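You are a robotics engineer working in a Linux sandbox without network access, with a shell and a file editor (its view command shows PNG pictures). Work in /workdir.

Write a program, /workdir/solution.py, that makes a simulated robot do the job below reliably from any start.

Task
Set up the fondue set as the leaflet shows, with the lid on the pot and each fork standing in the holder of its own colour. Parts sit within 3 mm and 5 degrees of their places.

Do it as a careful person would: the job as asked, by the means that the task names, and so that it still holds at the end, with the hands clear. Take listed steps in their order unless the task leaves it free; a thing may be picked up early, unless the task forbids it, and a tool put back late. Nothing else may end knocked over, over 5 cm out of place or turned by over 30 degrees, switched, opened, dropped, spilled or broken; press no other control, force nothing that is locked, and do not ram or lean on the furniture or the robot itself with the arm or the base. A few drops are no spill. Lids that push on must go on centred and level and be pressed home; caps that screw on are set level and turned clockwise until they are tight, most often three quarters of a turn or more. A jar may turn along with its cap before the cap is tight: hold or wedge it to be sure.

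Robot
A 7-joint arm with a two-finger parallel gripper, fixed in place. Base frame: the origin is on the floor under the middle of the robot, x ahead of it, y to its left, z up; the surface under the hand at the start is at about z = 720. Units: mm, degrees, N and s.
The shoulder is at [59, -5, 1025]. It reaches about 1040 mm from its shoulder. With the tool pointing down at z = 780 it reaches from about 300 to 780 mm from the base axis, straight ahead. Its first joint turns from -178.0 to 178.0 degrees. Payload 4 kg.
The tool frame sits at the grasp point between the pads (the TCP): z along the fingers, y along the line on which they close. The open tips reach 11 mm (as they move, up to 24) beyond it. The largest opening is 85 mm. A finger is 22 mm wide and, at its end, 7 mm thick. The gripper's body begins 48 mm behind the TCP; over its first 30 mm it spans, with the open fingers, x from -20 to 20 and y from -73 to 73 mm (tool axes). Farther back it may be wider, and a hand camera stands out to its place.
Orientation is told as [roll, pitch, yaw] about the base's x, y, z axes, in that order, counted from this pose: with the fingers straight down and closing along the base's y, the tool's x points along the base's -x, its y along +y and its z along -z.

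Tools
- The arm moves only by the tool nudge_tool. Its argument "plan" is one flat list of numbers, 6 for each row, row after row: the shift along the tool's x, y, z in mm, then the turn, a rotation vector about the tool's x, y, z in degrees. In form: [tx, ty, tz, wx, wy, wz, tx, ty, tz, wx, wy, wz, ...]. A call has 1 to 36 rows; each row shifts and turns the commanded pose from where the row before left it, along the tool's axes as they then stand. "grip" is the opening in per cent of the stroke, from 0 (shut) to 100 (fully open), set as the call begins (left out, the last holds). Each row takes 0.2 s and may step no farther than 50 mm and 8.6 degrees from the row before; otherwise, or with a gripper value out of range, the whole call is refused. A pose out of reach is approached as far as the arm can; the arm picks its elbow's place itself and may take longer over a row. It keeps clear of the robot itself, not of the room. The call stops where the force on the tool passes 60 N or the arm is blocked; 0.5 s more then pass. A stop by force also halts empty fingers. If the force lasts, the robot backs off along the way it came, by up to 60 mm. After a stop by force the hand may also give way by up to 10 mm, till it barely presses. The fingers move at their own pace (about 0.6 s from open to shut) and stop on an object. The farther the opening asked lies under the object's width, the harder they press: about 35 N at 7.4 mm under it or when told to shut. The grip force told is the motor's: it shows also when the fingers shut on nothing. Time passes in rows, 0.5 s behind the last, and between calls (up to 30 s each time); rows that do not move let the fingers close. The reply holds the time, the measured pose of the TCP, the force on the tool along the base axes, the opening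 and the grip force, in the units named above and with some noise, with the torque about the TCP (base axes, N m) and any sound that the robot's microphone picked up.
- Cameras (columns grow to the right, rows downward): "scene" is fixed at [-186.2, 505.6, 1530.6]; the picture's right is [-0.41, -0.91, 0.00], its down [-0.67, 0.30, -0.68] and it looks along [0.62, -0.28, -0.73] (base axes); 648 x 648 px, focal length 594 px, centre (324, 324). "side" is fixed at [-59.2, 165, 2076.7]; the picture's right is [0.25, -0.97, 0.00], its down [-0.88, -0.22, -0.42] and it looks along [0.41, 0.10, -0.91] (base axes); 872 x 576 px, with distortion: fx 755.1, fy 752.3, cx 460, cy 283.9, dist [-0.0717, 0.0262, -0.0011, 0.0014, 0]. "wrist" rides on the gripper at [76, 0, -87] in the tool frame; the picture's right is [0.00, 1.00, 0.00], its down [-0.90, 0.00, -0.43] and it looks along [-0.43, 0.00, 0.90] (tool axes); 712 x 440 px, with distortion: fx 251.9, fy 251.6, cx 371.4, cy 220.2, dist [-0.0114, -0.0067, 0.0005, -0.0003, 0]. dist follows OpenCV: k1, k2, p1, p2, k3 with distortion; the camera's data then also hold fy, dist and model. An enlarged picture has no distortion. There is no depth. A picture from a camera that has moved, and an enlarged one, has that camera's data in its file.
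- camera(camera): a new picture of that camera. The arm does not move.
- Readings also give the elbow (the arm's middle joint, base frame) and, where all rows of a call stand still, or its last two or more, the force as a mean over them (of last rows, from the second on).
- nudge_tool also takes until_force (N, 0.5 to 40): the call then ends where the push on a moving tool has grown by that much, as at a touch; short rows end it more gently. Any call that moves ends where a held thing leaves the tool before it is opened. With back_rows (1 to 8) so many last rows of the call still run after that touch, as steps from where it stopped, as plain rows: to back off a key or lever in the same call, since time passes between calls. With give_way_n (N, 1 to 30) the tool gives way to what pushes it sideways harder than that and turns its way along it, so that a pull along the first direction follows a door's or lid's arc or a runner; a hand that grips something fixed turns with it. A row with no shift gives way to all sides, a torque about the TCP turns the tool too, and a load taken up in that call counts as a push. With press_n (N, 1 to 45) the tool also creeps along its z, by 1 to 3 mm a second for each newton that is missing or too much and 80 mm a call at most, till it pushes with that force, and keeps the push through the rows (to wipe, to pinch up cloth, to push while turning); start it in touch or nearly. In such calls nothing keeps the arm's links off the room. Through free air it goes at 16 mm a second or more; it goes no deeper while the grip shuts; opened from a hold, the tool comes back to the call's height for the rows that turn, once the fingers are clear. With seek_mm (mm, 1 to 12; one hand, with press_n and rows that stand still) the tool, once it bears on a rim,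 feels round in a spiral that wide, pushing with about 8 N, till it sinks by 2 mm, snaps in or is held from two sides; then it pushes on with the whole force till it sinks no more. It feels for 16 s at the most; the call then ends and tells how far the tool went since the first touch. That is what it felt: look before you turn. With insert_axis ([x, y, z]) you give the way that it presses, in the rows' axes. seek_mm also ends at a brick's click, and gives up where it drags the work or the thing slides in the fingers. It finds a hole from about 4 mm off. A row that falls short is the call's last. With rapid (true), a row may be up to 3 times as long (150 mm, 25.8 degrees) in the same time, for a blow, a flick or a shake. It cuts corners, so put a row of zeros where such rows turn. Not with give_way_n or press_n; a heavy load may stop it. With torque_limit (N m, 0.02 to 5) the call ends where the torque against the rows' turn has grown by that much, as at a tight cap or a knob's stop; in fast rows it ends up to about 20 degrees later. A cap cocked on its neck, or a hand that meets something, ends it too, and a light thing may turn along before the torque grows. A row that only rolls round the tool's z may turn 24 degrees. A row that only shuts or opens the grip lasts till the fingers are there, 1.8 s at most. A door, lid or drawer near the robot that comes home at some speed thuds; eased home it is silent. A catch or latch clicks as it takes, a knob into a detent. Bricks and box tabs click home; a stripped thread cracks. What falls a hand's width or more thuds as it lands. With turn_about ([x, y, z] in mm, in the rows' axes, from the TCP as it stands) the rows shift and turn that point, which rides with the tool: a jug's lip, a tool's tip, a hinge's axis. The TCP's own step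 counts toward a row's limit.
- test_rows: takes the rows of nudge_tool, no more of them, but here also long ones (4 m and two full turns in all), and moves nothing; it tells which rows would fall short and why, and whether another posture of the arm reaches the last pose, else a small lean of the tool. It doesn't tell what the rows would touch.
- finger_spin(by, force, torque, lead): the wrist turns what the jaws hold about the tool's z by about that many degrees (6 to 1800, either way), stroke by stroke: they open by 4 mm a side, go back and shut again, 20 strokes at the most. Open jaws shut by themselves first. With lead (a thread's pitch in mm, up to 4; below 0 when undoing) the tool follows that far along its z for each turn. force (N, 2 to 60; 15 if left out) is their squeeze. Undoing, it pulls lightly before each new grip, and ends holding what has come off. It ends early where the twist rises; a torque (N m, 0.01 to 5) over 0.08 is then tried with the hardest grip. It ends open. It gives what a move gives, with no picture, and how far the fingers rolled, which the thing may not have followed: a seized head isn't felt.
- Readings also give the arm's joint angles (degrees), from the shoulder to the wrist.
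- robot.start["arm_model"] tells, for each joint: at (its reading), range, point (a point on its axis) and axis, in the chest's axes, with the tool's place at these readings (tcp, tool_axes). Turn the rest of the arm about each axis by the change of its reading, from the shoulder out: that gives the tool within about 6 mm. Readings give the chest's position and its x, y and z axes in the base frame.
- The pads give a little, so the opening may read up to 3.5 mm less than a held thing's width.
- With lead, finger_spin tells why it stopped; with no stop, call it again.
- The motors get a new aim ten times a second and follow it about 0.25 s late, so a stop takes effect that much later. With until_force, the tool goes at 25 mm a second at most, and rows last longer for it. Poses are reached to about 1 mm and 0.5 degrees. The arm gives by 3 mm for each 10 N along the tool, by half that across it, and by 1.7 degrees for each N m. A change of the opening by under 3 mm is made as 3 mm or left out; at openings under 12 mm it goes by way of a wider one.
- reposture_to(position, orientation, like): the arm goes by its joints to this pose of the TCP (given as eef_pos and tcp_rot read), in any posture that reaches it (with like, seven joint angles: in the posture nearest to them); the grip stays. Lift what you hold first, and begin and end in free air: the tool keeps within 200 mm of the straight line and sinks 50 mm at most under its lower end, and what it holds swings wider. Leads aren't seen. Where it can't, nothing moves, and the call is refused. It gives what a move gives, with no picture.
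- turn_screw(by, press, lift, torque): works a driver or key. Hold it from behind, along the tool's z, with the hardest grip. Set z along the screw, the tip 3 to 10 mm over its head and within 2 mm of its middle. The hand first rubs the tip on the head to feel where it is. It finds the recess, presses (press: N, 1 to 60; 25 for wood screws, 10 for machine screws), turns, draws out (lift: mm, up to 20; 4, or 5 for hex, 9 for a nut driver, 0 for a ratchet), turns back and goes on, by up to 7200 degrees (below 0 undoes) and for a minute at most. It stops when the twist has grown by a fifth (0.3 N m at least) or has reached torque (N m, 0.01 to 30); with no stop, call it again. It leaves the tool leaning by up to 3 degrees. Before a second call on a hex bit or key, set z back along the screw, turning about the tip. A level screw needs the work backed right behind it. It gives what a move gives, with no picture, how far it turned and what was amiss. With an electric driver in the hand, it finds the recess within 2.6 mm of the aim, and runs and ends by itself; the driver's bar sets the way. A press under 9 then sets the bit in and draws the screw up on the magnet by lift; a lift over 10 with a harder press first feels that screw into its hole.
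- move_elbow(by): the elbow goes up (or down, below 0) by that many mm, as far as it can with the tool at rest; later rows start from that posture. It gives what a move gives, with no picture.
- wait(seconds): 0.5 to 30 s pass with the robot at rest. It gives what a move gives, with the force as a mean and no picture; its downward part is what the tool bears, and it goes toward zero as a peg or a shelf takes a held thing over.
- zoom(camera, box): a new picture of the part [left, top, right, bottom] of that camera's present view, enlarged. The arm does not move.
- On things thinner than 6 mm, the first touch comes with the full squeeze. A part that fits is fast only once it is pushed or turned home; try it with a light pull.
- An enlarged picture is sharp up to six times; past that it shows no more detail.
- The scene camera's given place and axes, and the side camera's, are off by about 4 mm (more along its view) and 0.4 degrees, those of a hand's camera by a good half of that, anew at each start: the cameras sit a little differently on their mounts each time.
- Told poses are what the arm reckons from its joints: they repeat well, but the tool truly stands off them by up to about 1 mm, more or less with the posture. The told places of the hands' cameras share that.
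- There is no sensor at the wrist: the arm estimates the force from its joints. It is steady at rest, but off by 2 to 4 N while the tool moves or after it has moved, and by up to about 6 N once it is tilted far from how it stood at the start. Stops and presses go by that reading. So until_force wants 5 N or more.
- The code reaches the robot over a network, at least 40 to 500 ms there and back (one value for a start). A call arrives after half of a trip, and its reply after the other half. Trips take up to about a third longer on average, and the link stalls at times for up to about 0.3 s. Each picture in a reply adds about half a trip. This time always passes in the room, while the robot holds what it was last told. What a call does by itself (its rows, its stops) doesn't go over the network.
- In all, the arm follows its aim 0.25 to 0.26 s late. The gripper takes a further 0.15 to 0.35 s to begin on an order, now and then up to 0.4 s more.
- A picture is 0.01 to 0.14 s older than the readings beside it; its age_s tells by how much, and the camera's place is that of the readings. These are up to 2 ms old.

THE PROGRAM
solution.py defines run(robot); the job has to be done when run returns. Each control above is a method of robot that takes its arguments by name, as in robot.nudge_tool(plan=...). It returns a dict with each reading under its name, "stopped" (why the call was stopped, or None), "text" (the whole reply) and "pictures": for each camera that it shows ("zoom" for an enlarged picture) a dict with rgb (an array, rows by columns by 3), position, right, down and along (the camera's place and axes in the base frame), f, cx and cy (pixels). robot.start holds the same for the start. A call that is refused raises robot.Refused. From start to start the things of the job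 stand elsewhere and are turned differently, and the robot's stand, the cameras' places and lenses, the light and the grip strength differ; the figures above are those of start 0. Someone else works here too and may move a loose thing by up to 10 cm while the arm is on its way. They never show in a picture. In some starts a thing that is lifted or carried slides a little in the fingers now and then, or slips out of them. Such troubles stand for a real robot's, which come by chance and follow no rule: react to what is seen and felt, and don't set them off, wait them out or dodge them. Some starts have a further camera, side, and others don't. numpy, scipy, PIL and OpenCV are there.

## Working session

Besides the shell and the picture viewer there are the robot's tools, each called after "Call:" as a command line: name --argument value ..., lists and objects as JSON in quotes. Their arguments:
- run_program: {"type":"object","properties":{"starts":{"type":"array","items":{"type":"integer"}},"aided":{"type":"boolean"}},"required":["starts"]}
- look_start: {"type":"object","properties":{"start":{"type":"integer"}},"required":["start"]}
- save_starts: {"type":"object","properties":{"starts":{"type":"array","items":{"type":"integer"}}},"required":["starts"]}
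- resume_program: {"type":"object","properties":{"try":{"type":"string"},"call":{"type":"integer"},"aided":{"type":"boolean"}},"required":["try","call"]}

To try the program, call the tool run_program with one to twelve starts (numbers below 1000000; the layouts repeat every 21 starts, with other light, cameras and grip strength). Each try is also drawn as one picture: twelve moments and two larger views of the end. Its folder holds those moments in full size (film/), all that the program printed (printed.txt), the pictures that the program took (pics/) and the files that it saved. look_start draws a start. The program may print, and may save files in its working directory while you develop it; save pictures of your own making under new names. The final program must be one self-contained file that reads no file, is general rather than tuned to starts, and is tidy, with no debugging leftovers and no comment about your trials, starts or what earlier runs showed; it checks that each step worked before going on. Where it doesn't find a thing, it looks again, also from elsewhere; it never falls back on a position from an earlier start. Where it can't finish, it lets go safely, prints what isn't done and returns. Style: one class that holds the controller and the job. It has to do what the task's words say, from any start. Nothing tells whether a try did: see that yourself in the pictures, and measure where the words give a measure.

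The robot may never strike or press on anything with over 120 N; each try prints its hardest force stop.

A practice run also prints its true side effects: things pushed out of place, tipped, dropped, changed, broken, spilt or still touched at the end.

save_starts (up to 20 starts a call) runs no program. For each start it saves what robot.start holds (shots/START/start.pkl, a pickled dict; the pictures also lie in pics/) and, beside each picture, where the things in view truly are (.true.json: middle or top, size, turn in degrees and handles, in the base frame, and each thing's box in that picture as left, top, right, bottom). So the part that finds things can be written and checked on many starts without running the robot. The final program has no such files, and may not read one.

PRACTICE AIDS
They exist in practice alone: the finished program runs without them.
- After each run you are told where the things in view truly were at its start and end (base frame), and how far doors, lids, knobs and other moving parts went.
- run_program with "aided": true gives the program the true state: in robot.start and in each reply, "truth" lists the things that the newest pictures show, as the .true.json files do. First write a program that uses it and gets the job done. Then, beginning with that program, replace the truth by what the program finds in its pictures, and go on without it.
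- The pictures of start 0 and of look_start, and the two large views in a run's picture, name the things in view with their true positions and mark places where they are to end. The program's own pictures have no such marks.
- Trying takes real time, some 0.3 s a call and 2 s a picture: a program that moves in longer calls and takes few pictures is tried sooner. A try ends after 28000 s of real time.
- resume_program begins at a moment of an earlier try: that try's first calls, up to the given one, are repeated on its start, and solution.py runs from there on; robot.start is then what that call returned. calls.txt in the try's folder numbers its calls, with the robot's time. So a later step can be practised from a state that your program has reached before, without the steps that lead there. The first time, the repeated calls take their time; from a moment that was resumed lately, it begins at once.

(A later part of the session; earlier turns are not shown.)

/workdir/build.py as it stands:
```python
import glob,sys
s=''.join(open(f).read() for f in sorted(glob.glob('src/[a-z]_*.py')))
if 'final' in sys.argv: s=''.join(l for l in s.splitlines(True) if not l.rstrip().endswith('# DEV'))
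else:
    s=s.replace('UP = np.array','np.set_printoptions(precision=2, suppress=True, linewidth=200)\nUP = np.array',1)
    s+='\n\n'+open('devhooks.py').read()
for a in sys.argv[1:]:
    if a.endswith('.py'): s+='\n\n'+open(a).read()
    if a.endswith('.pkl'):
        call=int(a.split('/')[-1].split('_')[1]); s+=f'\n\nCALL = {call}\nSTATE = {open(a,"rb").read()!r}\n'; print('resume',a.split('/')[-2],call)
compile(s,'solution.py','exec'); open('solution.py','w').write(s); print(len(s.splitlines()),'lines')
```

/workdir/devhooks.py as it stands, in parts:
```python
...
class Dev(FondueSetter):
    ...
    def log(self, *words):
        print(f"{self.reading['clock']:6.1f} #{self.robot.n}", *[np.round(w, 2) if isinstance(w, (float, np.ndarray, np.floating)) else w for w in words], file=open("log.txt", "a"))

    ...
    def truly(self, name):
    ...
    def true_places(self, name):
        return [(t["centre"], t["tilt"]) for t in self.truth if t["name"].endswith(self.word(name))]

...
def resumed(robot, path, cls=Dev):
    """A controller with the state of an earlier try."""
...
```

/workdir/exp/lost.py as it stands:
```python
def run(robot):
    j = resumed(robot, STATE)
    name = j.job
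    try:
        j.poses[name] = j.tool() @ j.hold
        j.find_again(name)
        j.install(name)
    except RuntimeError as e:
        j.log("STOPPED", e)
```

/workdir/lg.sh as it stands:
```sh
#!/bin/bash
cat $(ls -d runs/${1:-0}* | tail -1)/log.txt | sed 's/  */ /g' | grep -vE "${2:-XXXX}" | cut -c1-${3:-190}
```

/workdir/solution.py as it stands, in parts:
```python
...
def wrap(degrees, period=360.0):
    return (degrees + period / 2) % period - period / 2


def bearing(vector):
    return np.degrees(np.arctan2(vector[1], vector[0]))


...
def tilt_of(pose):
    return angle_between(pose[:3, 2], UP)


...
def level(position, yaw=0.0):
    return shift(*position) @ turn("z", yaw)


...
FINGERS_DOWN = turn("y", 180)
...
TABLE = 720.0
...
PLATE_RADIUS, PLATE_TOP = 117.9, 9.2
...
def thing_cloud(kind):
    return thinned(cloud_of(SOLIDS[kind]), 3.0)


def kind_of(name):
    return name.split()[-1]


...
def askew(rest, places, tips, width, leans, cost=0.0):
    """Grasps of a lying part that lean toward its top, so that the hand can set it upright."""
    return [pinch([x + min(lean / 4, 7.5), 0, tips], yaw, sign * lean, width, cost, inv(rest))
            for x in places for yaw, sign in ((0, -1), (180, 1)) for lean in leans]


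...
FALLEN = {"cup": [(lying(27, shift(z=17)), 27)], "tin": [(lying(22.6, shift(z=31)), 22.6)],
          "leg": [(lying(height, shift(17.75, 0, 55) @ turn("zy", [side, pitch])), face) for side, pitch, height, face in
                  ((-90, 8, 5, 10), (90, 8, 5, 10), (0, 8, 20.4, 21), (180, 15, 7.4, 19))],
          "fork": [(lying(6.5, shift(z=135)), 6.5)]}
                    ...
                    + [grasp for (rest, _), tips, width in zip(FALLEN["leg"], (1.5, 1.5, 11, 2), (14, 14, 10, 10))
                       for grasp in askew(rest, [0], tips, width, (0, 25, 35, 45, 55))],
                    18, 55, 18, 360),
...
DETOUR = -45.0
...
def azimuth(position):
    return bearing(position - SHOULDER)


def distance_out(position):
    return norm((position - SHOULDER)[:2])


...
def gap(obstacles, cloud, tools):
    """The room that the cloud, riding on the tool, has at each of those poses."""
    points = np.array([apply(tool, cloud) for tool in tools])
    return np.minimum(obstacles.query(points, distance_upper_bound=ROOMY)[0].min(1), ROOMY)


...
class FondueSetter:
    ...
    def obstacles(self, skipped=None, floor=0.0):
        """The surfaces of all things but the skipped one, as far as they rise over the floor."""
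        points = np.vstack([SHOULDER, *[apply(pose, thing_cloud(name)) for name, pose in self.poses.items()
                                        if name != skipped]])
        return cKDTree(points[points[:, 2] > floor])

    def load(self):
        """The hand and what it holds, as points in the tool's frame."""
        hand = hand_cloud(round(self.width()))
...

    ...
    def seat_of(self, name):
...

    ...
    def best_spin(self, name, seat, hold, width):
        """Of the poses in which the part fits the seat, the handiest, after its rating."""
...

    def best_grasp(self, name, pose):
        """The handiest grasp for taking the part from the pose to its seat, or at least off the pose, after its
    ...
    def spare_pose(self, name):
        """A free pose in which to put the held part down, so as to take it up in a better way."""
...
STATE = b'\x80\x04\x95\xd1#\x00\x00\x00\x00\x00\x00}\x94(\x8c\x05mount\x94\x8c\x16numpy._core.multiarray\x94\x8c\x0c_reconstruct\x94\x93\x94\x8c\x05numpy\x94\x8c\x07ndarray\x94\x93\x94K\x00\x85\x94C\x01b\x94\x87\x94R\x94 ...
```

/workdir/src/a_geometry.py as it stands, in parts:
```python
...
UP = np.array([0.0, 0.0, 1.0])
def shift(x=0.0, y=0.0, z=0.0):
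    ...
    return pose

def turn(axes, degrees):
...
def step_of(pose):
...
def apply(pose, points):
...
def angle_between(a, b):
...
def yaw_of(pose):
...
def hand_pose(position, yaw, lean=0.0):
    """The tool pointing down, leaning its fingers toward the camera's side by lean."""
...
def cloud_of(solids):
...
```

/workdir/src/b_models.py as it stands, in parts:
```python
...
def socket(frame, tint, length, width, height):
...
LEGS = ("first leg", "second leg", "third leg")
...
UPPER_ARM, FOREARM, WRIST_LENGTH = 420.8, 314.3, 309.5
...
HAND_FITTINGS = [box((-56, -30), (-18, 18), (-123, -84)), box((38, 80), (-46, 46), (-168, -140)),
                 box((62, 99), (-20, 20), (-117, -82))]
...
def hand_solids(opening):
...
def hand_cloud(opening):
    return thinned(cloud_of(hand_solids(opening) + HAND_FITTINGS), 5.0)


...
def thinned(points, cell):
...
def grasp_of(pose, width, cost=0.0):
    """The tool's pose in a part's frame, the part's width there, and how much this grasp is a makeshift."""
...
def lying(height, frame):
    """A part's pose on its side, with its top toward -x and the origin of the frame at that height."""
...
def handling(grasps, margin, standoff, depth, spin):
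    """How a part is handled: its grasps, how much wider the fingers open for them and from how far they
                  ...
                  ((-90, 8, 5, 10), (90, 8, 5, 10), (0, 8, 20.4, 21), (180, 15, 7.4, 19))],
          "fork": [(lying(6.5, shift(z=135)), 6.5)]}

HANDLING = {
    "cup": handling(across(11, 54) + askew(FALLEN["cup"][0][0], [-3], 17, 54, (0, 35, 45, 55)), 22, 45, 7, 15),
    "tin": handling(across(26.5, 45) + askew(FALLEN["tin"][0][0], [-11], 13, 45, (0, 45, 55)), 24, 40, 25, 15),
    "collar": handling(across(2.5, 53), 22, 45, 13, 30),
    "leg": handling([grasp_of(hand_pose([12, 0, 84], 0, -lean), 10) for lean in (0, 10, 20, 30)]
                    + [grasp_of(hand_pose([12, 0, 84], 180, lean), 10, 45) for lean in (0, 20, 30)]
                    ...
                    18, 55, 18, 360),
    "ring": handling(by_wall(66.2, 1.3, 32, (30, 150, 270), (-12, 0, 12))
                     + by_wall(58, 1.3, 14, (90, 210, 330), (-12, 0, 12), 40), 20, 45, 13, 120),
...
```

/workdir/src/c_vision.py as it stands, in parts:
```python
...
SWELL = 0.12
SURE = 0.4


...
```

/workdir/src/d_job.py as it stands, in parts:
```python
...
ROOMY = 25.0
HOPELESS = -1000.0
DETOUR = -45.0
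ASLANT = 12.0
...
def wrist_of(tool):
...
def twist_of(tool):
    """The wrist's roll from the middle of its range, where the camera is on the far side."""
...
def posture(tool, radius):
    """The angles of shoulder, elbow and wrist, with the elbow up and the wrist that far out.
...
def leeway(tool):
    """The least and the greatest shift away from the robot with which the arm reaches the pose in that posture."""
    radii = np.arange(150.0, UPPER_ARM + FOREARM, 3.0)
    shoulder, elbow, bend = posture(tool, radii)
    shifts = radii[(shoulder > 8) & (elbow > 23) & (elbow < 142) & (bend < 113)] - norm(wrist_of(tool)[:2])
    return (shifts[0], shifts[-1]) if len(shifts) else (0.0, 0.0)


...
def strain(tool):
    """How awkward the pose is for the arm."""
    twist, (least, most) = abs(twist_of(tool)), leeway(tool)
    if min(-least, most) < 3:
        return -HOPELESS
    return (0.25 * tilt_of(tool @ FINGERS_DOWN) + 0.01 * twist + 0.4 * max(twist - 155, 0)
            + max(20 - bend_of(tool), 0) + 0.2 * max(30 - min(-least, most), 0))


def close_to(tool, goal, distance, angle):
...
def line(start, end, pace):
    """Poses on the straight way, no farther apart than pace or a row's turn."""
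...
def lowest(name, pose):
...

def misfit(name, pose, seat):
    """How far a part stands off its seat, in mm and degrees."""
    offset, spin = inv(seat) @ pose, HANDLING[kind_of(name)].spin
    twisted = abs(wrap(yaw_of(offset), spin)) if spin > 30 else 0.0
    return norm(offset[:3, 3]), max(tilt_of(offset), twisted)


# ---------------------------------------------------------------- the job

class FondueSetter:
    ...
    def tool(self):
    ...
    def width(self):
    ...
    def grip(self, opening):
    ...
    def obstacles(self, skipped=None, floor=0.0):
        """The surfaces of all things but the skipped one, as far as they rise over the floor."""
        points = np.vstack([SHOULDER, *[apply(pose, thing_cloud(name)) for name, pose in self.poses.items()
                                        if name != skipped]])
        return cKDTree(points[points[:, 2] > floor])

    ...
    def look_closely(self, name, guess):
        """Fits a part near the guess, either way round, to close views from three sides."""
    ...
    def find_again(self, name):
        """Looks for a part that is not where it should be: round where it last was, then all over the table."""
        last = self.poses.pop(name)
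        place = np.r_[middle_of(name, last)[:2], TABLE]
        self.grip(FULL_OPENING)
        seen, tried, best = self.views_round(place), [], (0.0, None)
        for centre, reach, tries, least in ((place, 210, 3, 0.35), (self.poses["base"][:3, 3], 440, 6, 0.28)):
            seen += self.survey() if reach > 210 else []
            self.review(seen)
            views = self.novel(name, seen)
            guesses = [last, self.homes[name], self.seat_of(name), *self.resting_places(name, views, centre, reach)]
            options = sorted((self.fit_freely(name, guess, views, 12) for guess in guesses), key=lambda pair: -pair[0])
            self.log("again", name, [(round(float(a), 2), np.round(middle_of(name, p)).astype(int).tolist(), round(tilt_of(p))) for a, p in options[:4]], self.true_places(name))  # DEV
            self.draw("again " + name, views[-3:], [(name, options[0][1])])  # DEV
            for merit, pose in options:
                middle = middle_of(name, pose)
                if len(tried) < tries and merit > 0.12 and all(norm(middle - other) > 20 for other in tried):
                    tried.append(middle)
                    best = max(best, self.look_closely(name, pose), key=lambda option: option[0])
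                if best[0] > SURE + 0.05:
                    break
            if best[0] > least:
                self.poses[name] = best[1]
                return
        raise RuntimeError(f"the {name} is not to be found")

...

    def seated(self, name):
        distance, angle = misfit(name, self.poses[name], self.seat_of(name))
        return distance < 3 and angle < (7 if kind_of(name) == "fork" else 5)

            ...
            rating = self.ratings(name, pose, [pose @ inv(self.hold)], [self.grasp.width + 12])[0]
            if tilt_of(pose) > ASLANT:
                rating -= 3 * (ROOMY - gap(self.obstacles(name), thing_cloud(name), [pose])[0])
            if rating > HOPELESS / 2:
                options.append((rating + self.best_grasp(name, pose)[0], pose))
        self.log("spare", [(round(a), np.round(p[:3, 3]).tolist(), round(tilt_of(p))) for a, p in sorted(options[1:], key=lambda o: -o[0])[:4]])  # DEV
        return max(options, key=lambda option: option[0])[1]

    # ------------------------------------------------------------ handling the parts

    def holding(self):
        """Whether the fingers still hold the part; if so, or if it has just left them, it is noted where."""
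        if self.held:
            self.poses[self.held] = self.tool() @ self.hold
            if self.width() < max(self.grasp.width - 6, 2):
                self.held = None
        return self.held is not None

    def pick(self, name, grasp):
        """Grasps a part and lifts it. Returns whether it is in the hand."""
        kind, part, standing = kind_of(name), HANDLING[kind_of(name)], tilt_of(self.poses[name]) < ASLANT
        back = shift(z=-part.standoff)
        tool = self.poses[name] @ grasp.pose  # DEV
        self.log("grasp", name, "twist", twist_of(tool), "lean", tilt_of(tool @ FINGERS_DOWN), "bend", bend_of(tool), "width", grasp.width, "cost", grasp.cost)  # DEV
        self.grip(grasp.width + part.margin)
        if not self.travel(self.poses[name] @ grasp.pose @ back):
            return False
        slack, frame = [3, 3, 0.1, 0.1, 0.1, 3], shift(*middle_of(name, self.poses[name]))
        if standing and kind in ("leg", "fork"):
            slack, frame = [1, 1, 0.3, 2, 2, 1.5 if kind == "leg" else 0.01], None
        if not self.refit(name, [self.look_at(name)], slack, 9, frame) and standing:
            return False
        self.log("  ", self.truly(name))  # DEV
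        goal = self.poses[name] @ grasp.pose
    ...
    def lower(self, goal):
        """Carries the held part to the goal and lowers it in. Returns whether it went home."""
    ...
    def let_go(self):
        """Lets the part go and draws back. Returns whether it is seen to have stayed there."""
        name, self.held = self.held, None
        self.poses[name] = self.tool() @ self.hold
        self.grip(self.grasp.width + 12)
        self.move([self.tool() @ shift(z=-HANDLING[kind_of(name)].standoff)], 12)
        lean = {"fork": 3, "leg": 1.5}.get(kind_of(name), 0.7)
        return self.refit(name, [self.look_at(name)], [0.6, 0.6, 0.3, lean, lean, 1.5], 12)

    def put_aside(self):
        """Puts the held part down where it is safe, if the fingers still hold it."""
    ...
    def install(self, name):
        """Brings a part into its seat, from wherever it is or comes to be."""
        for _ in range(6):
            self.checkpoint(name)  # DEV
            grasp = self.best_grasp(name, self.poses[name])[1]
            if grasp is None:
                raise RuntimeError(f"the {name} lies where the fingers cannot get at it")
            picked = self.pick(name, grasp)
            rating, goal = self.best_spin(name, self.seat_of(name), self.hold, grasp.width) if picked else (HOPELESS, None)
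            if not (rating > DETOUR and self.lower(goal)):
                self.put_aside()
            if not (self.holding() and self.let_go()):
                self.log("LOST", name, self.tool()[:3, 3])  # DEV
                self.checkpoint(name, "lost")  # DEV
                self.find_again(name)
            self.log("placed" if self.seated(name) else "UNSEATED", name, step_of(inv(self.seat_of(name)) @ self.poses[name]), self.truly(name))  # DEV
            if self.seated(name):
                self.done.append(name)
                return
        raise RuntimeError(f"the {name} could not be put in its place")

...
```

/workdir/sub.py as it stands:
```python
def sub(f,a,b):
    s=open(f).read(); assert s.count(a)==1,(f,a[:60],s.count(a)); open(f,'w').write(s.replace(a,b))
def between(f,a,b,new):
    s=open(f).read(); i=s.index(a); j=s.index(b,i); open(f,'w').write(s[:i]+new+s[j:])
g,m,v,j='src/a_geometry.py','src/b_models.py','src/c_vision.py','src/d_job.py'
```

```bash
cd /workdir && python3 - <<'E'
from sub import *
sub(m,'for grasp in askew(rest, [0], tips, width, (0, 25, 35, 45, 55))]','for grasp in askew(rest, [0], tips, width, (-30, -15, 0, 25, 35, 45, 55))]')
E
python3 build.py >/dev/null; cat > t20.py <<'E'
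import sys,glob,collections
exec(open('solution.py').read())
def planner(f):
    j=FondueSetter.__new__(FondueSetter); vars(j).update(pickle.load(open(f,'rb'))); j.log=lambda *a:None; return j
def sequence(j,name,pose):
    out=[]
    for _ in range(4):
        j.poses[name]=pose
        r,g=j.best_grasp(name,pose)
        if g is None: return out+['nograsp'],False
        j.held,j.grasp,j.hold=name,g,inv(g.pose)
        r2,goal=j.best_spin(name,j.seat_of(name),j.hold,g.width)
        out.append(f"lean{tilt_of(pose@g.pose@FINGERS_DOWN):.0f}({r-max(r2,DETOUR):.0f})")
        if r2>DETOUR: return out+[f'seat lean{tilt_of(goal@g.pose@FINGERS_DOWN):.0f}({r2:.0f})'],True
        pose=j.spare_pose(name)
        if pose is None: return out+['nospare'],False
        out.append(f"spare{np.round(pose[:3,3]).astype(int).tolist()}t{tilt_of(pose):.0f}")
    return out+['loop'],False
if __name__=='__main__':
  rng=np.random.default_rng(0); pat=sys.argv[1]; fs=sorted(glob.glob(f'runs/017_start*/state_*try_{pat}.pkl')); ok=0;N=int(sys.argv[2])
  for k in range(N):
    j=planner(fs[rng.integers(len(fs))]); name=j.job; kind=kind_of(name)
    while True:
        a,b=j.homes[name][:3,3],j.seat_of(name)[:3,3]; p=a+(b-a)*rng.uniform(0,1)**1.5+rng.normal(size=3)*45
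        ri=rng.integers(len(FALLEN[kind])); on=norm(p[:2]-j.poses['base'][:2,3])<PLATE_RADIUS
        pose=level([p[0],p[1],TABLE+PLATE_TOP*on],rng.uniform(0,360))@FALLEN[kind][ri][0]
        if gap(j.obstacles(name,TABLE+PLATE_TOP*on+2),thing_cloud(name),[pose])[0]>2: break
    t=time.time(); s,good=sequence(j,name,pose); ok+=good
    if not good or len(sys.argv)>3: print(name,'rest',ri,'plate' if on else 'table','r',round(distance_out(p)),'top',round(wrap(bearing(pose[:3,2])-azimuth(p))),'gap',round(gap(j.obstacles(name,TABLE+PLATE_TOP*on+2),thing_cloud(name),[pose])[0]),*s,f'{time.time()-t:.0f}s')
  print(ok,'of',N)
E
nproc; python3 t20.py '*_leg' 30 v
```

```text
2
first leg rest 1 table r 722 top 85 gap 25 nograsp 0s
second leg rest 1 table r 708 top 100 gap 11 nograsp 0s
third leg rest 0 table r 716 top -136 gap 13 nograsp 0s
second leg rest 3 table r 598 top 92 gap 3 lean35(15) seat lean40(11) 1s
third leg rest 2 table r 708 top 45 gap 11 lean15(21) spare[483, -3, 730]t98 lean0(24) spare[417, 85, 730]t98 lean0(24) spare[417, 85, 730]t98 lean0(24) spare[417, 85, 730]t98 loop 17s
second leg rest 3 table r 602 top -147 gap 12 lean25(-22) seat lean50(9) 1s
third leg rest 3 table r 695 top -72 gap 9 lean15(4) spare[396, 85, 730]t75 lean45(13) seat lean30(17) 5s
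first leg rest 2 table r 768 top 179 gap 10 lean25(7) spare[534, -11, 730]t98 lean0(24) spare[443, 106, 730]t98 lean0(24) spare[443, 106, 730]t98 lean0(24) spare[443, 106, 730]t98 loop 17s
first leg rest 3 table r 543 top 31 gap 11 nograsp 0s
third leg rest 3 plate r 547 top -72 gap 3 nograsp 0s
second leg rest 1 plate r 642 top -170 gap 2 lean0(9) spare[464, 199, 725]t90 lean55(11) seat lean36(6) 5s
second leg rest 2 table r 600 top 49 gap 9 lean0(22) spare[396, 84, 730]t98 lean35(16) seat lean63(1) 5s
third leg rest 2 plate r 623 top -24 gap 25 lean0(8) spare[365, 189, 730]t98 lean0(24) spare[365, 189, 730]t98 lean0(24) spare[365, 189, 730]t98 lean0(24) spare[365, 189, 730]t98 loop 17s
third leg rest 3 table r 727 top -136 gap 11 lean35(0) seat lean40(13) 0s
third leg rest 2 plate r 543 top -127 gap 6 nograsp 0s
first leg rest 3 table r 702 top -43 gap 6 lean0(22) spare[407, 130, 730]t75 lean65(8) seat lean10(21) 5s
first leg rest 3 table r 606 top -102 gap 12 lean45(4) seat lean30(13) 1s
first leg rest 3 table r 715 top 96 gap 20 nograsp 0s
third leg rest 0 table r 711 top 115 gap 4 lean45(-4) seat lean46(10) 0s
third leg rest 0 plate r 486 top 122 gap 6 nograsp 0s
third leg rest 2 plate r 519 top 52 gap 6 nograsp 0s
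third leg rest 1 plate r 379 top 87 gap 4 lean35(2) seat lean55(1) 0s
third leg rest 3 table r 632 top -90 gap 8 lean35(5) seat lean40(12) 0s
second leg rest 2 table r 604 top -110 gap 3 lean35(-14) seat lean63(2) 0s
second leg rest 2 table r 461 top 152 gap 8 nograsp 0s
first leg rest 3 plate r 583 top -72 gap 11 nograsp 0s
second leg rest 0 table r 714 top -55 gap 8 nograsp 0s
second leg rest 2 table r 643 top 54 gap 15 lean0(13) spare[377, 184, 730]t98 lean55(11) seat lean43(6) 5s
second leg rest 3 plate r 652 top 43 gap 3 lean0(25) spare[241, 318, 730]t75 lean35(16) seat lean40(12) 6s
second leg rest 0 plate r 650 top 85 gap 5 nograsp 0s
14 of 30
```

```bash
cd /workdir && cat > t21.py <<'E'
from t20 import *
for s in (21,23,31):
  j=planner(glob.glob(f'runs/017_start{s}/state_*try_third_leg.pkl')[0]); name=j.job; seat=j.seat_of(name); obs=j.obstacles(name,seat[2,3]+3)
  print(s,distance_out(seat[:3,3]))
  for lean in (35,45,55,65):
    for g in askew(FALLEN['leg'][2][0],[0],11,10,[lean]):
        t=seat@g.pose
        print(lean,'tilt',round(tilt_of(t@FINGERS_DOWN)),'twist',round(twist_of(t)),'post',posture(t,norm(wrist_of(t)[:2])).round(),np.round(leeway(t)),'gap',gap(obs,hand_cloud(22),[t]).round(1),round(strain(t)))
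E
python3 t21.py; cat runs/019*/joints.txt 2>/dev/null | head -3
```

```text
21 463.7083947008474
35 tilt 63 twist 10 post [  76.  155. -109.] [ 78. 549.] gap [21.7] 1000
35 tilt 63 twist -170 post [  76.  155. -109.] [ 78. 549.] gap [21.7] 1000
45 tilt 53 twist 10 post [ 59. 154. -83.] [ 66. 525.] gap [23.6] 1000
45 tilt 53 twist -170 post [ 59. 154. -83.] [ 66. 525.] gap [23.6] 1000
55 tilt 43 twist 10 post [ 44. 148. -54.] [ 34. 493.] gap [25.] 1000
55 tilt 43 twist -170 post [ 44. 148. -54.] [ 34. 493.] gap [25.] 1000
65 tilt 33 twist 10 post [ 35. 140. -28.] [-11. 448.] gap [25.] 60
65 tilt 33 twist -170 post [ 35. 140. -28.] [-11. 448.] gap [25.] 68
23 475.8640062869281
35 tilt 63 twist 23 post [ 66. 145. -84.] [ 23. 494.] gap [21.8] 1000
35 tilt 63 twist -157 post [ 66. 145. -84.] [ 23. 494.] gap [21.8] 1000
45 tilt 53 twist 23 post [ 54. 145. -66.] [ 19. 478.] gap [23.7] 1000
45 tilt 53 twist -157 post [ 54. 145. -66.] [ 19. 478.] gap [23.7] 1000
55 tilt 43 twist 23 post [ 43. 141. -46.] [ -4. 455.] gap [25.] 82
55 tilt 43 twist -157 post [ 43. 141. -46.] [ -4. 455.] gap [25.] 84
65 tilt 33 twist 23 post [ 36. 134. -26.] [-42. 420.] gap [25.] 54
65 tilt 33 twist -157 post [ 36. 134. -26.] [-42. 420.] gap [25.] 56
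31 505.94633868235206
35 tilt 63 twist 25 post [ 63. 140. -77.] [-11. 460.] gap [21.7] 117
35 tilt 63 twist -155 post [ 63. 140. -77.] [-11. 460.] gap [21.7] 118
45 tilt 53 twist 25 post [ 52. 139. -60.] [-15. 444.] gap [23.5] 97
45 tilt 53 twist -155 post [ 52. 139. -60.] [-15. 444.] gap [23.5] 98
55 tilt 43 twist 25 post [ 43. 135. -41.] [-38. 421.] gap [25.] 72
55 tilt 43 twist -155 post [ 43. 135. -41.] [-38. 421.] gap [25.] 73
65 tilt 33 twist 25 post [ 37. 128. -23.] [-76. 383.] gap [25.] 52
65 tilt 33 twist -155 post [ 37. 128. -23.] [-76. 383.] gap [25.] 53
```

```bash
cd /workdir && cat > e3.py <<'E'
from sub import *
between(m,'    "leg": handling(','    "ring": handling','''    "leg": handling(leg_grasps(), 18, 55, 18, 360),
''')
sub(m,'''HANDLING = {
''','''
def leg_grasps():
    """By the top, best with the camera inside the bow, where it sees the foot; a lying leg by its middle or an end."""
    grasps = [grasp_of(hand_pose([12, 0, 84], 0, -lean), 10) for lean in (0, 10, 20, 30)]
    grasps += [grasp_of(hand_pose([12, 0, 84], 180, lean), 10, 45) for lean in (0, 20, 30)]
    leans = (-30, -15, 0, 25, 35, 45, 55)
    for (flat, _), (on_edge, _), side in zip(FALLEN["leg"][:2], FALLEN["leg"][2:], (-90, 90)):
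        grasps += askew(flat, [0], 1.5, 14, leans) + askew(lying(5, level(11 * UP, side)), [0], 1.5, 16, leans[:5], 10)
        grasps += askew(on_edge, [0], 3, 10, leans) + askew(on_edge, [-25, 40], 3, 10, leans, 10)
    return grasps


HANDLING = {
''')
sub(m,'''          "fork": [(lying(6.5, shift(z=135)), 6.5)]}

''','''          "fork": [(lying(6.5, shift(z=135)), 6.5)]}
''')
sub(j,'(elbow > 23)','(elbow > 14)')
sub(j,'radii = np.arange(150.0, UPPER_ARM + FOREARM, 3.0)','radii = np.arange(150.0, UPPER_ARM + FOREARM, 2.0)')
E
python3 e3.py; cat > exp/drops.py <<'E'
class Dropper(Dev):
    """Opens the fingers somewhere along the first carry of chosen parts."""
    def install(self, name):
        self.left = None
        self.armed = kind_of(name) in DROP and self.rng.uniform() < SHARE
        try:
            super().install(name)
        except RuntimeError as e:
            self.log("STOPPED", e, self.true_places(name))
            if kind_of(name) != "fork":
                raise
            self.held = None

    def move(self, path, pace=45.0, **options):
        if not (getattr(self, "armed", 0) and self.held and pace > 40):
            return super().move(path, pace, **options)
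        self.armed = False
        poses = [self.tool()]
        for pose in path:
            poses += line(poses[-1], pose, pace)
        far = np.cumsum([norm((a - b)[:3, 3]) for a, b in zip(poses, poses[1:])])
        k = int(np.searchsorted(far, min(self.rng.exponential(110), far[-1] * self.rng.uniform(0.6, 1))))
        if k > 1:
            super().move(poses[1:k])
        self.reading = self.robot.nudge_tool(plan=np.r_[step_of(inv(poses[max(k - 1, 0)]) @ poses[max(k, 1)]), np.zeros(12)].tolist(), grip=min(self.width() + 5, 85) / 0.85)
        self.log("DROPPED", self.held, "after", far[k], self.reading["eef_pos"])
        self.grip(0)
        return False


def run(robot):
    j = resumed(robot, STATE, Dropper) if "STATE" in globals() else Dropper(robot)
    j.rng = np.random.default_rng(int(robot.start["eef_pos"][0] * 10) + SEED)
    if "STATE" not in globals():
        return j.run()
    with suppress(RuntimeError):
        for name in j.seats:
            if name not in j.done and kind_of(name) in DROP:
                j.install(name)
E
echo 'DROP, SHARE, SEED = ("leg", "fork"), 0.7, 0' > exp/p.py; python3 build.py; python3 t20.py '*_leg' 40 | tail -22;  python3 t20.py '*_fork' 20 v
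```

```text
1630 lines
first leg rest 1 table r 722 top 85 gap 25 lean0(11) spare[543, -7, 725]t90 lean0(24) spare[543, -7, 725]t90 lean0(24) spare[543, -7, 725]t90 lean0(24) spare[543, -7, 725]t90 loop 23s
third leg rest 2 table r 708 top 45 gap 11 lean0(19) spare[417, 85, 730]t98 lean0(24) spare[417, 85, 730]t98 lean0(24) spare[417, 85, 730]t98 lean0(24) spare[417, 85, 730]t98 loop 33s
first leg rest 2 table r 768 top 179 gap 10 lean25(3) spare[534, -11, 730]t98 lean0(24) spare[443, 106, 730]t98 lean0(24) spare[443, 106, 730]t98 lean0(24) spare[443, 106, 730]t98 loop 37s
third leg rest 2 plate r 623 top -24 gap 25 lean0(11) spare[365, 189, 730]t98 lean0(24) spare[365, 189, 730]t98 lean0(24) spare[365, 189, 730]t98 lean0(24) spare[365, 189, 730]t98 loop 35s
third leg rest 2 plate r 543 top -127 gap 6 nograsp 1s
third leg rest 2 plate r 519 top 52 gap 6 nograsp 1s
second leg rest 0 table r 714 top -55 gap 8 lean30(-30) spare[357, 254, 725]t90 lean0(24) spare[260, 327, 725]t90 lean0(24) spare[260, 327, 725]t90 lean0(24) spare[260, 327, 725]t90 loop 24s
second leg rest 0 plate r 650 top 85 gap 5 nograsp 0s
second leg rest 0 table r 674 top 92 gap 6 nograsp 1s
second leg rest 0 table r 692 top -15 gap 25 lean0(25) spare[376, 55, 725]t90 lean0(20) spare[376, 55, 725]t90 lean0(20) spare[376, 55, 725]t90 lean0(20) spare[376, 55, 725]t90 loop 19s
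first leg rest 2 table r 646 top 142 gap 11 lean0(6) spare[445, -19, 730]t98 lean0(23) spare[445, -19, 730]t98 lean0(23) spare[445, -19, 730]t98 lean0(23) spare[445, -19, 730]t98 loop 42s
first leg rest 0 plate r 540 top 145 gap 6 nograsp 0s
first leg rest 2 table r 634 top 124 gap 18 lean0(11) spare[490, -50, 730]t98 lean0(24) spare[490, -50, 730]t98 lean0(24) spare[490, -50, 730]t98 lean0(24) spare[490, -50, 730]t98 loop 44s
second leg rest 0 plate r 548 top 62 gap 3 nograsp 0s
third leg rest 2 table r 622 top 157 gap 14 lean15(-15) spare[453, 99, 730]t98 lean0(24) spare[453, 99, 730]t98 lean0(24) spare[453, 99, 730]t98 lean0(24) spare[453, 99, 730]t98 loop 30s
25 of 40
Still running in the background as job /tmp/bash_jobs.1000/4fc0ce560b14 (pid 4559).
```

```bash
cd /workdir && kill -- -$(cat /tmp/bash_jobs.1000/4fc0ce560b14/pid); cat > t22.py <<'E'
from t20 import *
import cProfile,pstats
j=planner(glob.glob('runs/017_start21/state_*try_red_fork.pkl')[0]); name=j.job
print(len(hand_cloud(20)),j.obstacles().n,len(HANDLING['fork'].grasps),len(HANDLING['leg'].grasps))
pose=level([300,200,TABLE],30)@FALLEN['fork'][0][0]
cProfile.run('print(j.best_grasp(name,pose)[0])','/tmp/p'); pstats.Stats('/tmp/p').sort_stats('cumtime').print_stats(12)
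E
python3 t22.py | grep -v '^$' | cut -c1-130
```

```text
5281 45324 66 139
-28.79197341423133
Thu Dec 31 01:18:21 2026    /tmp/p
         50239 function calls (50227 primitive calls) in 0.701 seconds
   Ordered by: cumulative time
   List reduced from 172 to 12 due to restriction <12>
   ncalls  tottime  percall  cumtime  percall filename:lineno(function)
        1    0.000    0.000    0.701    0.701 {built-in method builtins.exec}
        1    0.000    0.000    0.701    0.701 <string>:1(<module>)
        1    0.000    0.000    0.701    0.701 <string>:1329(best_grasp)
        8    0.001    0.000    0.695    0.087 <string>:1312(ratings)
       42    0.589    0.014    0.598    0.014 <string>:895(gap)
        7    0.001    0.000    0.070    0.010 <string>:1323(best_spin)
        8    0.036    0.004    0.051    0.006 <string>:958(obstacles)
        3    0.000    0.000    0.024    0.008 <string>:364(hand_cloud)
        3    0.000    0.000    0.016    0.005 <string>:378(thinned)
      472    0.014    0.000    0.014    0.000 {method 'reduce' of 'numpy.ufunc' objects}
```

```bash
cd /workdir && cat > e4.py <<'E'
from sub import *
sub(m,'''    return thinned(cloud_of(hand_solids(opening) + HAND_FITTINGS), 5.0)
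''','''    points = cloud_of(hand_solids(opening) + HAND_FITTINGS)
    return np.vstack([thinned(points[points[:, 2] > -45], 4.0), thinned(points[points[:, 2] <= -45], 8.0)])
''')
between(j,'    def seated(self, name):','    # ------------------------------------------------------------ handling','''    def seats_for(self, name):
        """The poses in which a part fits the set, each after what it costs; a leg fits any free socket."""
        if name not in LEGS:
            return [(0, pose) for pose in spins(name, self.seat_of(name))]
        taken = [self.poses[other] for other in self.done if other in LEGS]
        free = [seat for seat in map(self.seat_of, LEGS) if not any(close_to(seat, pose, 20, 20) for pose in taken)]
        return [(20 * k, seat) for k, seat in enumerate(free)]

    def seated(self, name):
        return any(sits(name, self.poses[name], seat) for _, seat in self.seats_for(name))

    def handiest(self, name, options):
        """Rates how well the hand can work on a part and draw back from it, for each option of cost, pose of the
        part, pose of the tool and opening. Returns the best rating and that option's place in the list.
        """
        floor, standoff = lowest(name, options[0][1]), HANDLING[kind_of(name)].standoff
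        obstacles, best = self.obstacles(name, floor + 3), (HOPELESS, 0)
        costs = [cost + strain(tool) for cost, _, tool, _ in options]
        for k in np.argsort(costs):
            if ROOMY - costs[k] <= max(best[0], HOPELESS / 2):
                break
            tool, cloud = options[k][2], hand_cloud(round(options[k][3]))
            if apply(tool, cloud)[:, 2].min() > floor - 1:
                room = gap(obstacles, cloud, [tool @ shift(z=-standoff * share) for share in (0, 0.3, 0.6, 1)]).min()
                best = max(best, (room - 4 * max(8 - room, 0) - costs[k], k)) if room > 1.5 else best
        return best

    def best_place(self, name, places, hold, width):
        """The handiest of the places for a part that is held so, after its rating."""
        rating, k = self.handiest(name, [(cost, pose, pose @ inv(hold), width + 12) for cost, pose in places])
        return rating, places[k][1]

    def prospects(self, name):
        """For each grasp of a part, how well the hand can bring it into its seat; at worst it takes a detour."""
        seats = self.seats_for(name)
        return [max(self.best_place(name, seats, inv(grasp.pose), grasp.width)[0], DETOUR)
                for grasp in HANDLING[kind_of(name)].grasps]

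    def best_grasp(self, name, pose, prospects):
        """The handiest grasp, after its rating, and the opening for it."""
        part = HANDLING[kind_of(name)]
        choices = [(grasp, prospect, grasp.width + margin) for grasp, prospect in zip(part.grasps, prospects)
                   for margin in (part.margin, 9)]
        rating, k = self.handiest(name, [(grasp.cost - prospect + part.margin + grasp.width - opening, pose,
                                          pose @ grasp.pose, opening) for grasp, prospect, opening in choices])
        return rating, choices[k][0], choices[k][2]

    def spare_pose(self, name):
        """A free pose in which to put the held part down, so as to take it up in a better way."""
        kind, table, prospects = kind_of(name), self.poses["base"][2, 3], self.prospects(name)
        homes = [self.homes[name] @ turn("z", spin) for spin in (0, 180)]
        poses = [self.best_place(name, [(0, pose) for pose in spins(name, home)], self.hold, self.grasp.width)[1]
                 for home in homes]
        for other in self.done[:3]:
            place = np.r_[self.homes[other][:2, 3], table]
            poses += [level(place, azimuth(place) + side) @ rest for side in (-120, -80, -40, 40, 80, 120)
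                      for rest, _ in FALLEN.get(kind, [])]
        options, obstacles = [(HOPELESS, None)], self.obstacles(name)
        for pose in poses:
            rating = self.best_place(name, [(0, pose)], self.hold, self.grasp.width)[0]
            if tilt_of(pose) > ASLANT:
                rating -= 4 * (ROOMY - gap(obstacles, thing_cloud(name), [pose])[0])
            if rating > DETOUR:
                options.append((rating / 2 + self.best_grasp(name, pose, prospects)[0], pose))
        self.log("spare", [(round(a), np.round(p[:3, 3]).tolist(), round(tilt_of(p))) for a, p in sorted(options[1:], key=lambda o: -o[0])[:4]])  # DEV
        return max(options, key=lambda option: option[0])[1]

''')
between(j,'def misfit(','# ---------------------------------------------------------------- the job','''def spins(name, pose):
    """The poses in which a part fits where it fits in that pose."""
    return [pose @ turn("z", spin) for spin in range(0, 360, HANDLING[kind_of(name)].spin)]


def sits(name, pose, seat):
    """Whether a part is in its seat; a fork may lean as far as its holder lets it."""
    offset, spin = inv(seat) @ pose, HANDLING[kind_of(name)].spin
    twisted = abs(wrap(yaw_of(offset), spin)) if spin > 30 else 0.0
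    return norm(offset[:3, 3]) < 3 and max(tilt_of(offset), twisted) < (7 if kind_of(name) == "fork" else 5)


''')
sub(j,'''    twist, (least, most) = abs(twist_of(tool)), leeway(tool)
    if min(-least, most) < 3:
        return -HOPELESS
    return (0.25 * tilt_of(tool @ FINGERS_DOWN) + 0.01 * twist''','''    if tool[2, 2] > -0.3:
        return -HOPELESS
    twist, (least, most) = abs(twist_of(tool)), leeway(tool)
    if min(-least, most) < 2:
        return -HOPELESS
    return (0.25 * angle_between(tool[:3, 2], -UP) + 0.01 * twist''')
sub(j,'return cKDTree(points[points[:, 2] > floor])','return cKDTree(points[points[:, 2] > floor], balanced_tree=False, compact_nodes=False)')
sub(j,'def pick(self, name, grasp):','def pick(self, name, grasp, opening):')
sub(j,'''        self.grip(grasp.width + part.margin)
        if not self.travel''','''        self.grip(opening)
        if not self.travel''')
sub(j,'''            self.grip(grasp.width + part.margin)
            self.move([self.tool() @ back], 15)''','''            self.grip(opening)
            self.move([self.tool() @ back], 15)''')
between(j,'            grasp = self.best_grasp(name, self.poses[name])[1]','            if not (self.holding() and self.let_go()):','''            part, upright = HANDLING[kind_of(name)], tilt_of(self.poses[name]) < ASLANT
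            prospects = [0] * len(part.grasps) if upright and part.spin <= 30 else self.prospects(name)
            rating, grasp, opening = self.best_grasp(name, self.poses[name], prospects)
            if rating == HOPELESS:
                raise RuntimeError(f"the {name} lies where the fingers cannot get at it")
            if self.pick(name, grasp, opening):
                rating, goal = self.best_place(name, self.seats_for(name), self.hold, grasp.width)
                if not (rating > DETOUR and self.lower(goal)):
                    self.put_aside()
''')
sub(j,'''name, step_of(inv(self.seat_of(name)) @ self.poses[name]), self.truly(name))''','''name, min((step_of(inv(s) @ self.poses[name]) for _, s in self.seats_for(name)), key=norm), self.truly(name))''')
sub('t20.py','''        r,g=j.best_grasp(name,pose)
        if g is None''','''        r,g,op=j.best_grasp(name,pose,j.prospects(name))
        if r==HOPELESS''')
sub('t20.py','j.best_spin(name,j.seat_of(name),j.hold,g.width)','j.best_place(name,j.seats_for(name),j.hold,g.width)')
E
python3 e4.py; python3 build.py; timeout 500 python3 t20.py '*_leg' 40 | tail -22;  timeout 200 python3 t20.py '*_fork' 20 v
```

```text
1647 lines
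third leg rest 0 table r 716 top -136 gap 13 lean25(8) spare[426, -25, 725]t90 lean0(23) spare[461, -8, 725]t90 lean0(23) spare[461, -8, 725]t90 lean0(23) spare[461, -8, 725]t90 loop 7s
third leg rest 2 table r 708 top 45 gap 11 lean0(20) spare[407, 85, 730]t98 lean0(24) spare[407, 85, 730]t98 lean0(24) spare[407, 85, 730]t98 lean0(24) spare[407, 85, 730]t98 loop 7s
third leg rest 2 plate r 623 top -24 gap 25 lean0(14) spare[358, 182, 730]t98 lean0(24) spare[358, 182, 730]t98 lean0(24) spare[358, 182, 730]t98 lean0(24) spare[358, 182, 730]t98 loop 7s
third leg rest 2 plate r 543 top -127 gap 6 nograsp 1s
third leg rest 2 plate r 519 top 52 gap 6 nograsp 1s
second leg rest 0 table r 674 top 92 gap 6 lean35(-48) spare[515, -17, 725]t90 lean0(24) spare[550, 0, 725]t90 lean0(25) spare[550, 0, 725]t90 lean0(25) spare[550, 0, 725]t90 loop 7s
second leg rest 0 table r 692 top -15 gap 25 lean0(25) spare[367, 58, 725]t90 lean0(21) spare[367, 58, 725]t90 lean0(21) spare[367, 58, 725]t90 lean0(21) spare[367, 58, 725]t90 loop 9s
first leg rest 0 plate r 540 top 145 gap 6 nograsp 1s
second leg rest 0 plate r 548 top 62 gap 3 lean30(-42) spare[389, 155, 725]t90 lean0(24) spare[401, 56, 725]t90 lean0(24) spare[401, 56, 725]t90 lean0(24) spare[401, 56, 725]t90 loop 8s
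third leg rest 2 table r 622 top 157 gap 14 lean15(-5) spare[543, 21, 730]t98 lean0(25) spare[543, 21, 730]t98 lean0(25) spare[543, 21, 730]t98 lean0(25) spare[543, 21, 730]t98 loop 8s
30 of 40
green fork rest 0 table r 422 top 42 gap 11 lean0(15) spare[432, 151, 726]t90 lean46(13) seat lean44(14) 7s
orange fork rest 0 table r 431 top 12 gap 5 lean46(4) seat lean44(-8) 3s
red fork rest 0 table r 493 top 111 gap 25 lean22(3) seat lean68(3) 2s
red fork rest 0 table r 583 top 39 gap 25 lean22(19) seat lean68(-3) 3s
yellow fork rest 0 table r 409 top 30 gap 16 lean0(9) spare[453, -6, 726]t90 lean46(13) seat lean44(13) 8s
blue fork rest 0 table r 455 top 49 gap 23 lean0(14) spare[368, 250, 726]t90 lean46(13) seat lean44(14) 6s
orange fork rest 0 table r 546 top -150 gap 25 lean22(8) seat lean68(-5) 2s
blue fork rest 0 table r 400 top 11 gap 24 lean22(-23) seat lean68(7) 1s
green fork rest 0 table r 465 top 11 gap 21 nograsp 2s
blue fork rest 0 plate r 500 top -20 gap 9 lean0(7) spare[545, -90, 726]t90 lean22(19) seat lean68(7) 5s
red fork rest 0 table r 562 top 178 gap 3 lean22(-8) seat lean68(0) 3s
yellow fork rest 0 table r 458 top -17 gap 8 lean22(1) seat lean68(5) 3s
blue fork rest 0 table r 419 top 6 gap 7 lean0(10) spare[488, -45, 726]t90 lean34(16) seat lean56(10) 5s
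yellow fork rest 0 table r 414 top -85 gap 22 lean22(-18) seat lean68(4) 3s
white fork rest 0 table r 346 top 77 gap 25 lean22(7) seat lean68(-7) 3s
green fork rest 0 table r 519 top -90 gap 25 lean22(15) seat lean68(1) 2s
blue fork rest 0 plate r 444 top -6 gap 11 lean0(4) spare[443, 107, 726]t90 lean22(19) seat lean68(7) 6s
yellow fork rest 0 table r 331 top 14 gap 9 lean0(10) spare[415, 160, 727]t90 lean46(13) seat lean44(13) 8s
green fork rest 0 table r 408 top 34 gap 16 lean0(13) spare[325, 202, 726]t90 lean46(13) seat lean44(14) 7s
white fork rest 0 table r 405 top 44 gap 13 lean0(12) spare[478, 35, 726]t90 lean22(18) seat lean68(-5) 9s
19 of 20
```

```bash
cd /workdir && python3 - <<'E'
from sub import *
sub(j,'DETOUR = -45.0','DETOUR = -70.0')
sub(j,'(20 * k, seat)','(15 * k, seat)')
E
python3 build.py; timeout 500 python3 t20.py '*_leg' 40 | tail -22; python3 build.py exp/lost.py runs/015_start9/state_99_lost_first_leg.pkl
```

```text
1647 lines
third leg rest 2 plate r 543 top -127 gap 6 nograsp 1s
third leg rest 2 plate r 519 top 52 gap 6 nograsp 1s
second leg rest 0 table r 674 top 92 gap 6 lean35(-48) spare[515, -17, 725]t90 lean0(24) spare[550, 0, 725]t90 lean0(25) spare[550, 0, 725]t90 lean0(25) spare[550, 0, 725]t90 loop 8s
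first leg rest 0 plate r 540 top 145 gap 6 nograsp 1s
36 of 40
resume 015_start9 99
1662 lines
```

Call:
resume_program --try "015_start9" --call 99 --aided true

```text
start 9: the program ran to its end; ended at 332 s after 51 calls; force stops 0; side effects: none; picture: runs/021_start9/film.png
truly, at the start (base frame, mm): fondue stand base middle [488.0, 374.0, 749.0], turned -45.0 degrees; burner cup middle [243.0, 278.0, 734.0], turned 26.0 degrees; fuel tin middle [356.0, 252.0, 738.0], turned -80.0 degrees; flame collar middle [414.0, 197.0, 728.0], turned -61.0 degrees; bowed leg middle [374.0, 683.0, 781.0], turned 50.0 degrees; bowed leg middle [415.0, 650.0, 781.0], turned 50.0 degrees; bowed leg middle [455.0, 617.0, 781.0], turned 50.0 degrees; pot ring middle [305.0, 530.0, 725.0], turned -20.0 degrees; fondue pot middle [771.0, 196.0, 751.0], turned -122.0 degrees; pot lid middle [553.0, 125.0, 740.0], turned -47.0 degrees; red fondue fork middle [218.0, 444.0, 808.0], turned -45.0 degrees; yellow fondue fork middle [157.0, 444.0, 808.0], turned -45.0 degrees; green fondue fork middle [248.0, 414.0, 808.0], turned -45.0 degrees; blue fondue fork middle [187.0, 413.0, 808.0], turned -45.0 degrees; white fondue fork middle [217.0, 383.0, 808.0], turned -45.0 degrees; orange fondue fork middle [188.0, 475.0, 808.0], turned -45.0 degrees
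truly, at the end (base frame, mm): fondue stand base middle [488.0, 374.0, 749.0], turned -45.0 degrees; burner cup middle [489.0, 374.0, 743.0], turned -74.0 degrees; fuel tin middle [489.0, 373.0, 751.0], turned -74.0 degrees; flame collar middle [489.0, 372.0, 765.0], turned -46.0 degrees; bowed leg middle [375.0, 683.0, 781.0], turned 49.0 degrees; bowed leg middle [414.0, 649.0, 781.0], turned 49.0 degrees; bowed leg middle [558.0, 355.0, 778.0], turned -15.0 degrees; pot ring middle [305.0, 530.0, 725.0], turned -20.0 degrees; fondue pot middle [771.0, 196.0, 751.0], turned -122.0 degrees; pot lid middle [553.0, 125.0, 740.0], turned -47.0 degrees; red fondue fork middle [218.0, 444.0, 808.0], turned -45.0 degrees; yellow fondue fork middle [157.0, 444.0, 808.0], turned -45.0 degrees; green fondue fork middle [248.0, 414.0, 808.0], turned -45.0 degrees; blue fondue fork middle [187.0, 413.0, 808.0], turned -45.0 degrees; white fondue fork middle [217.0, 383.0, 808.0], turned -45.0 degrees; orange fondue fork middle [188.0, 475.0, 808.0], turned -45.0 degrees
```

```bash
cd /workdir && ./lg.sh 0 "options| way "
```

```text
 224.5 #104 MOVED bowed leg [455.0, 617.0, 803.0] -> [487.0, 654.0, 736.0] tilt 84 job first leg tcp [350.3, 623.6, 1038.1]
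 231.2 #108 again first leg [(0.48, [488, 654, 735], 85), (0.37, [473, 640, 735], 77), (0.36, [480, 643, 727], 89), (0.33, [486, 663, 729], 85)] [([375.0, 683.0, 781.0], 5), ([414.0, 649.0, 
 251.7 #114 closely first leg 0.51 [487.63 654.48 735.64] TRUE-mine [-0.6 -0.5 0.4] tilt 84/83.8
 251.7 #114 grasp first leg twist -6.92 lean 21.26 bend 48.95 width 10 cost 10
 261.0 #117 fit first leg [-0.25 0.65 -0.12 -0.36 0.13 0.01] support 0.63
 261.0 #117 TRUE-mine [ 0.2 -1. 0.2] tilt 84/83.9
 266.1 #119 gripped 10.0 [ 1.14 0.2 -0.74 -0.16 0.11 0.05] [-0.5, -1.3, 2.2] 19.8
 267.6 #121 hold firm [ 0.14 -0.47 0.07 -0.23 -0.24 -0.32] foot [ 0.23 -0.13 -0.26] [0.63 0.64 0.64 0.63 0.62 0.4 0.37] 10.0
 267.6 #121 TRUE-mine [ 0.6 -0.9 -0.2] in tool [-0.4 1. 0.1] tilt 84/84.1
 267.6 #121 spare [(37, [329.0, 301.0, 730.0], 75), (37, [303.0, 271.0, 730.0], 75), (37, [451.0, 152.0, 730.0], 75), (37, [396.0, 251.0, 730.0], 75)]
 267.6 #121 lower first leg twist -97.2 lean 30.35 bend 44.99
 278.8 #125 hold firm [ 0.16 -0.46 0.12 -0.22 -0.02 -0.24] foot [ 0.17 -0.22 0.09] [0.6 0.59 0.6 0.61 0.52 0.44 0.46] 10.0
 278.8 #125 TRUE-mine [-1.2 -0.3 0.4] in tool [-0. 1.2 -0.5] tilt 75/74.9
 283.4 #127 lowered [ 0.06 0.65 -0.26 -0.36 -0.17 0.31] [-0.1, -1.6, 9.2] [0.29, 0.12, 0.06] -75.4
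 287.1 #130 fit first leg [-0.42 -0.11 -0.54 -0.22 -3.55 -0.25] support 0.6
 287.1 #130 UNSEATED first leg [102.56 -61.24 1.25 -46.95 59.94 65.33] TRUE-mine [-1.7 0.2 -3.7] tilt 71/71.3 OFF
 287.1 #130 grasp first leg twist 84.16 lean 61.28 bend 68.23 width 10 cost 0.0
 304.5 #134 fit first leg [ 1.09 -0.94 2.89 -0.05 -0.08 0.02] support 0.58
 304.5 #134 TRUE-mine [-2.5 3.3 -3.6] tilt 71/71.2 OFF
 312.1 #138 gripped 10.0 [-0.18 -0.54 -0.24 -0.25 -0.11 0.2 ] [-0.6, 0.1, -2.1] 19.5
 313.6 #140 hold SLID [ 3.94 -0.29 -0.27 -0.51 -2.6 -0.07] foot [0.25 0.4 0.86] [0.55 0.69 0.7 0.55 0.53 0.32 0.36] 10.0
 313.6 #140 TRUE-mine [-1. 2.5 -5.7] in tool [-3.7 0.4 5.1] tilt 71/68.5 OFF
 313.6 #140 lower first leg twist 129.52 lean 7.52 bend 53.78
 321.9 #144 hold SLID [-0.31 -0.51 5.01 -0.64 -0.36 -0.24] foot [-0.81 0.29 5.17] [0.53 0.45 0.68 0.68 0.5 0.4 0.37] 10.0
 321.9 #144 TRUE-mine [ 0.6 0.5 -0.5] in tool [-0.4 0.7 0.5] tilt 2/2.3
 321.9 #145 fit base [ 0.16 -0.74 0.49 0.05 -0.05 0.11] support 0.74
 327.6 #147 lowered [ 0.17 0.29 -0.3 -0.12 0.12 0.19] [-0.4, -2.0, 6.4] [0.08, 0.01, 0.21] -36.2
 331.3 #150 fit first leg [-0.08 0.04 0.05 0.2 2.13 -0.95] support 0.67
 331.3 #150 placed first leg [ 0.08 0.33 -0.17 0.1 2.18 -0.76] TRUE-mine [-0.3 0.2 0.1] tilt 2/2.2
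```

```bash
cd /workdir && python3 - <<'E'
from sub import *
sub(j,'''        lean = {"fork": 3, "leg": 1.5}.get(kind_of(name), 0.7)
''','''        if tilt_of(self.poses[name]) > ASLANT:
            merit, self.poses[name] = self.look_closely(name, self.poses[name])
            return merit > FAINT
        lean = {"fork": 3, "leg": 1.5}.get(kind_of(name), 0.7)
''')
sub(j,'''in ((place, 210, 3, 0.35), (self.poses["base"][:3, 3], 440, 6, 0.28)):''','''in ((place, 210, 3, 0.35), (self.poses["base"][:3, 3], 440, 6, FAINT)):''')
sub(v,'SURE = 0.4\n','SURE, FAINT = 0.4, 0.28\n')
E
python3 build.py exp/p.py exp/drops.py
```

```text
1694 lines
```

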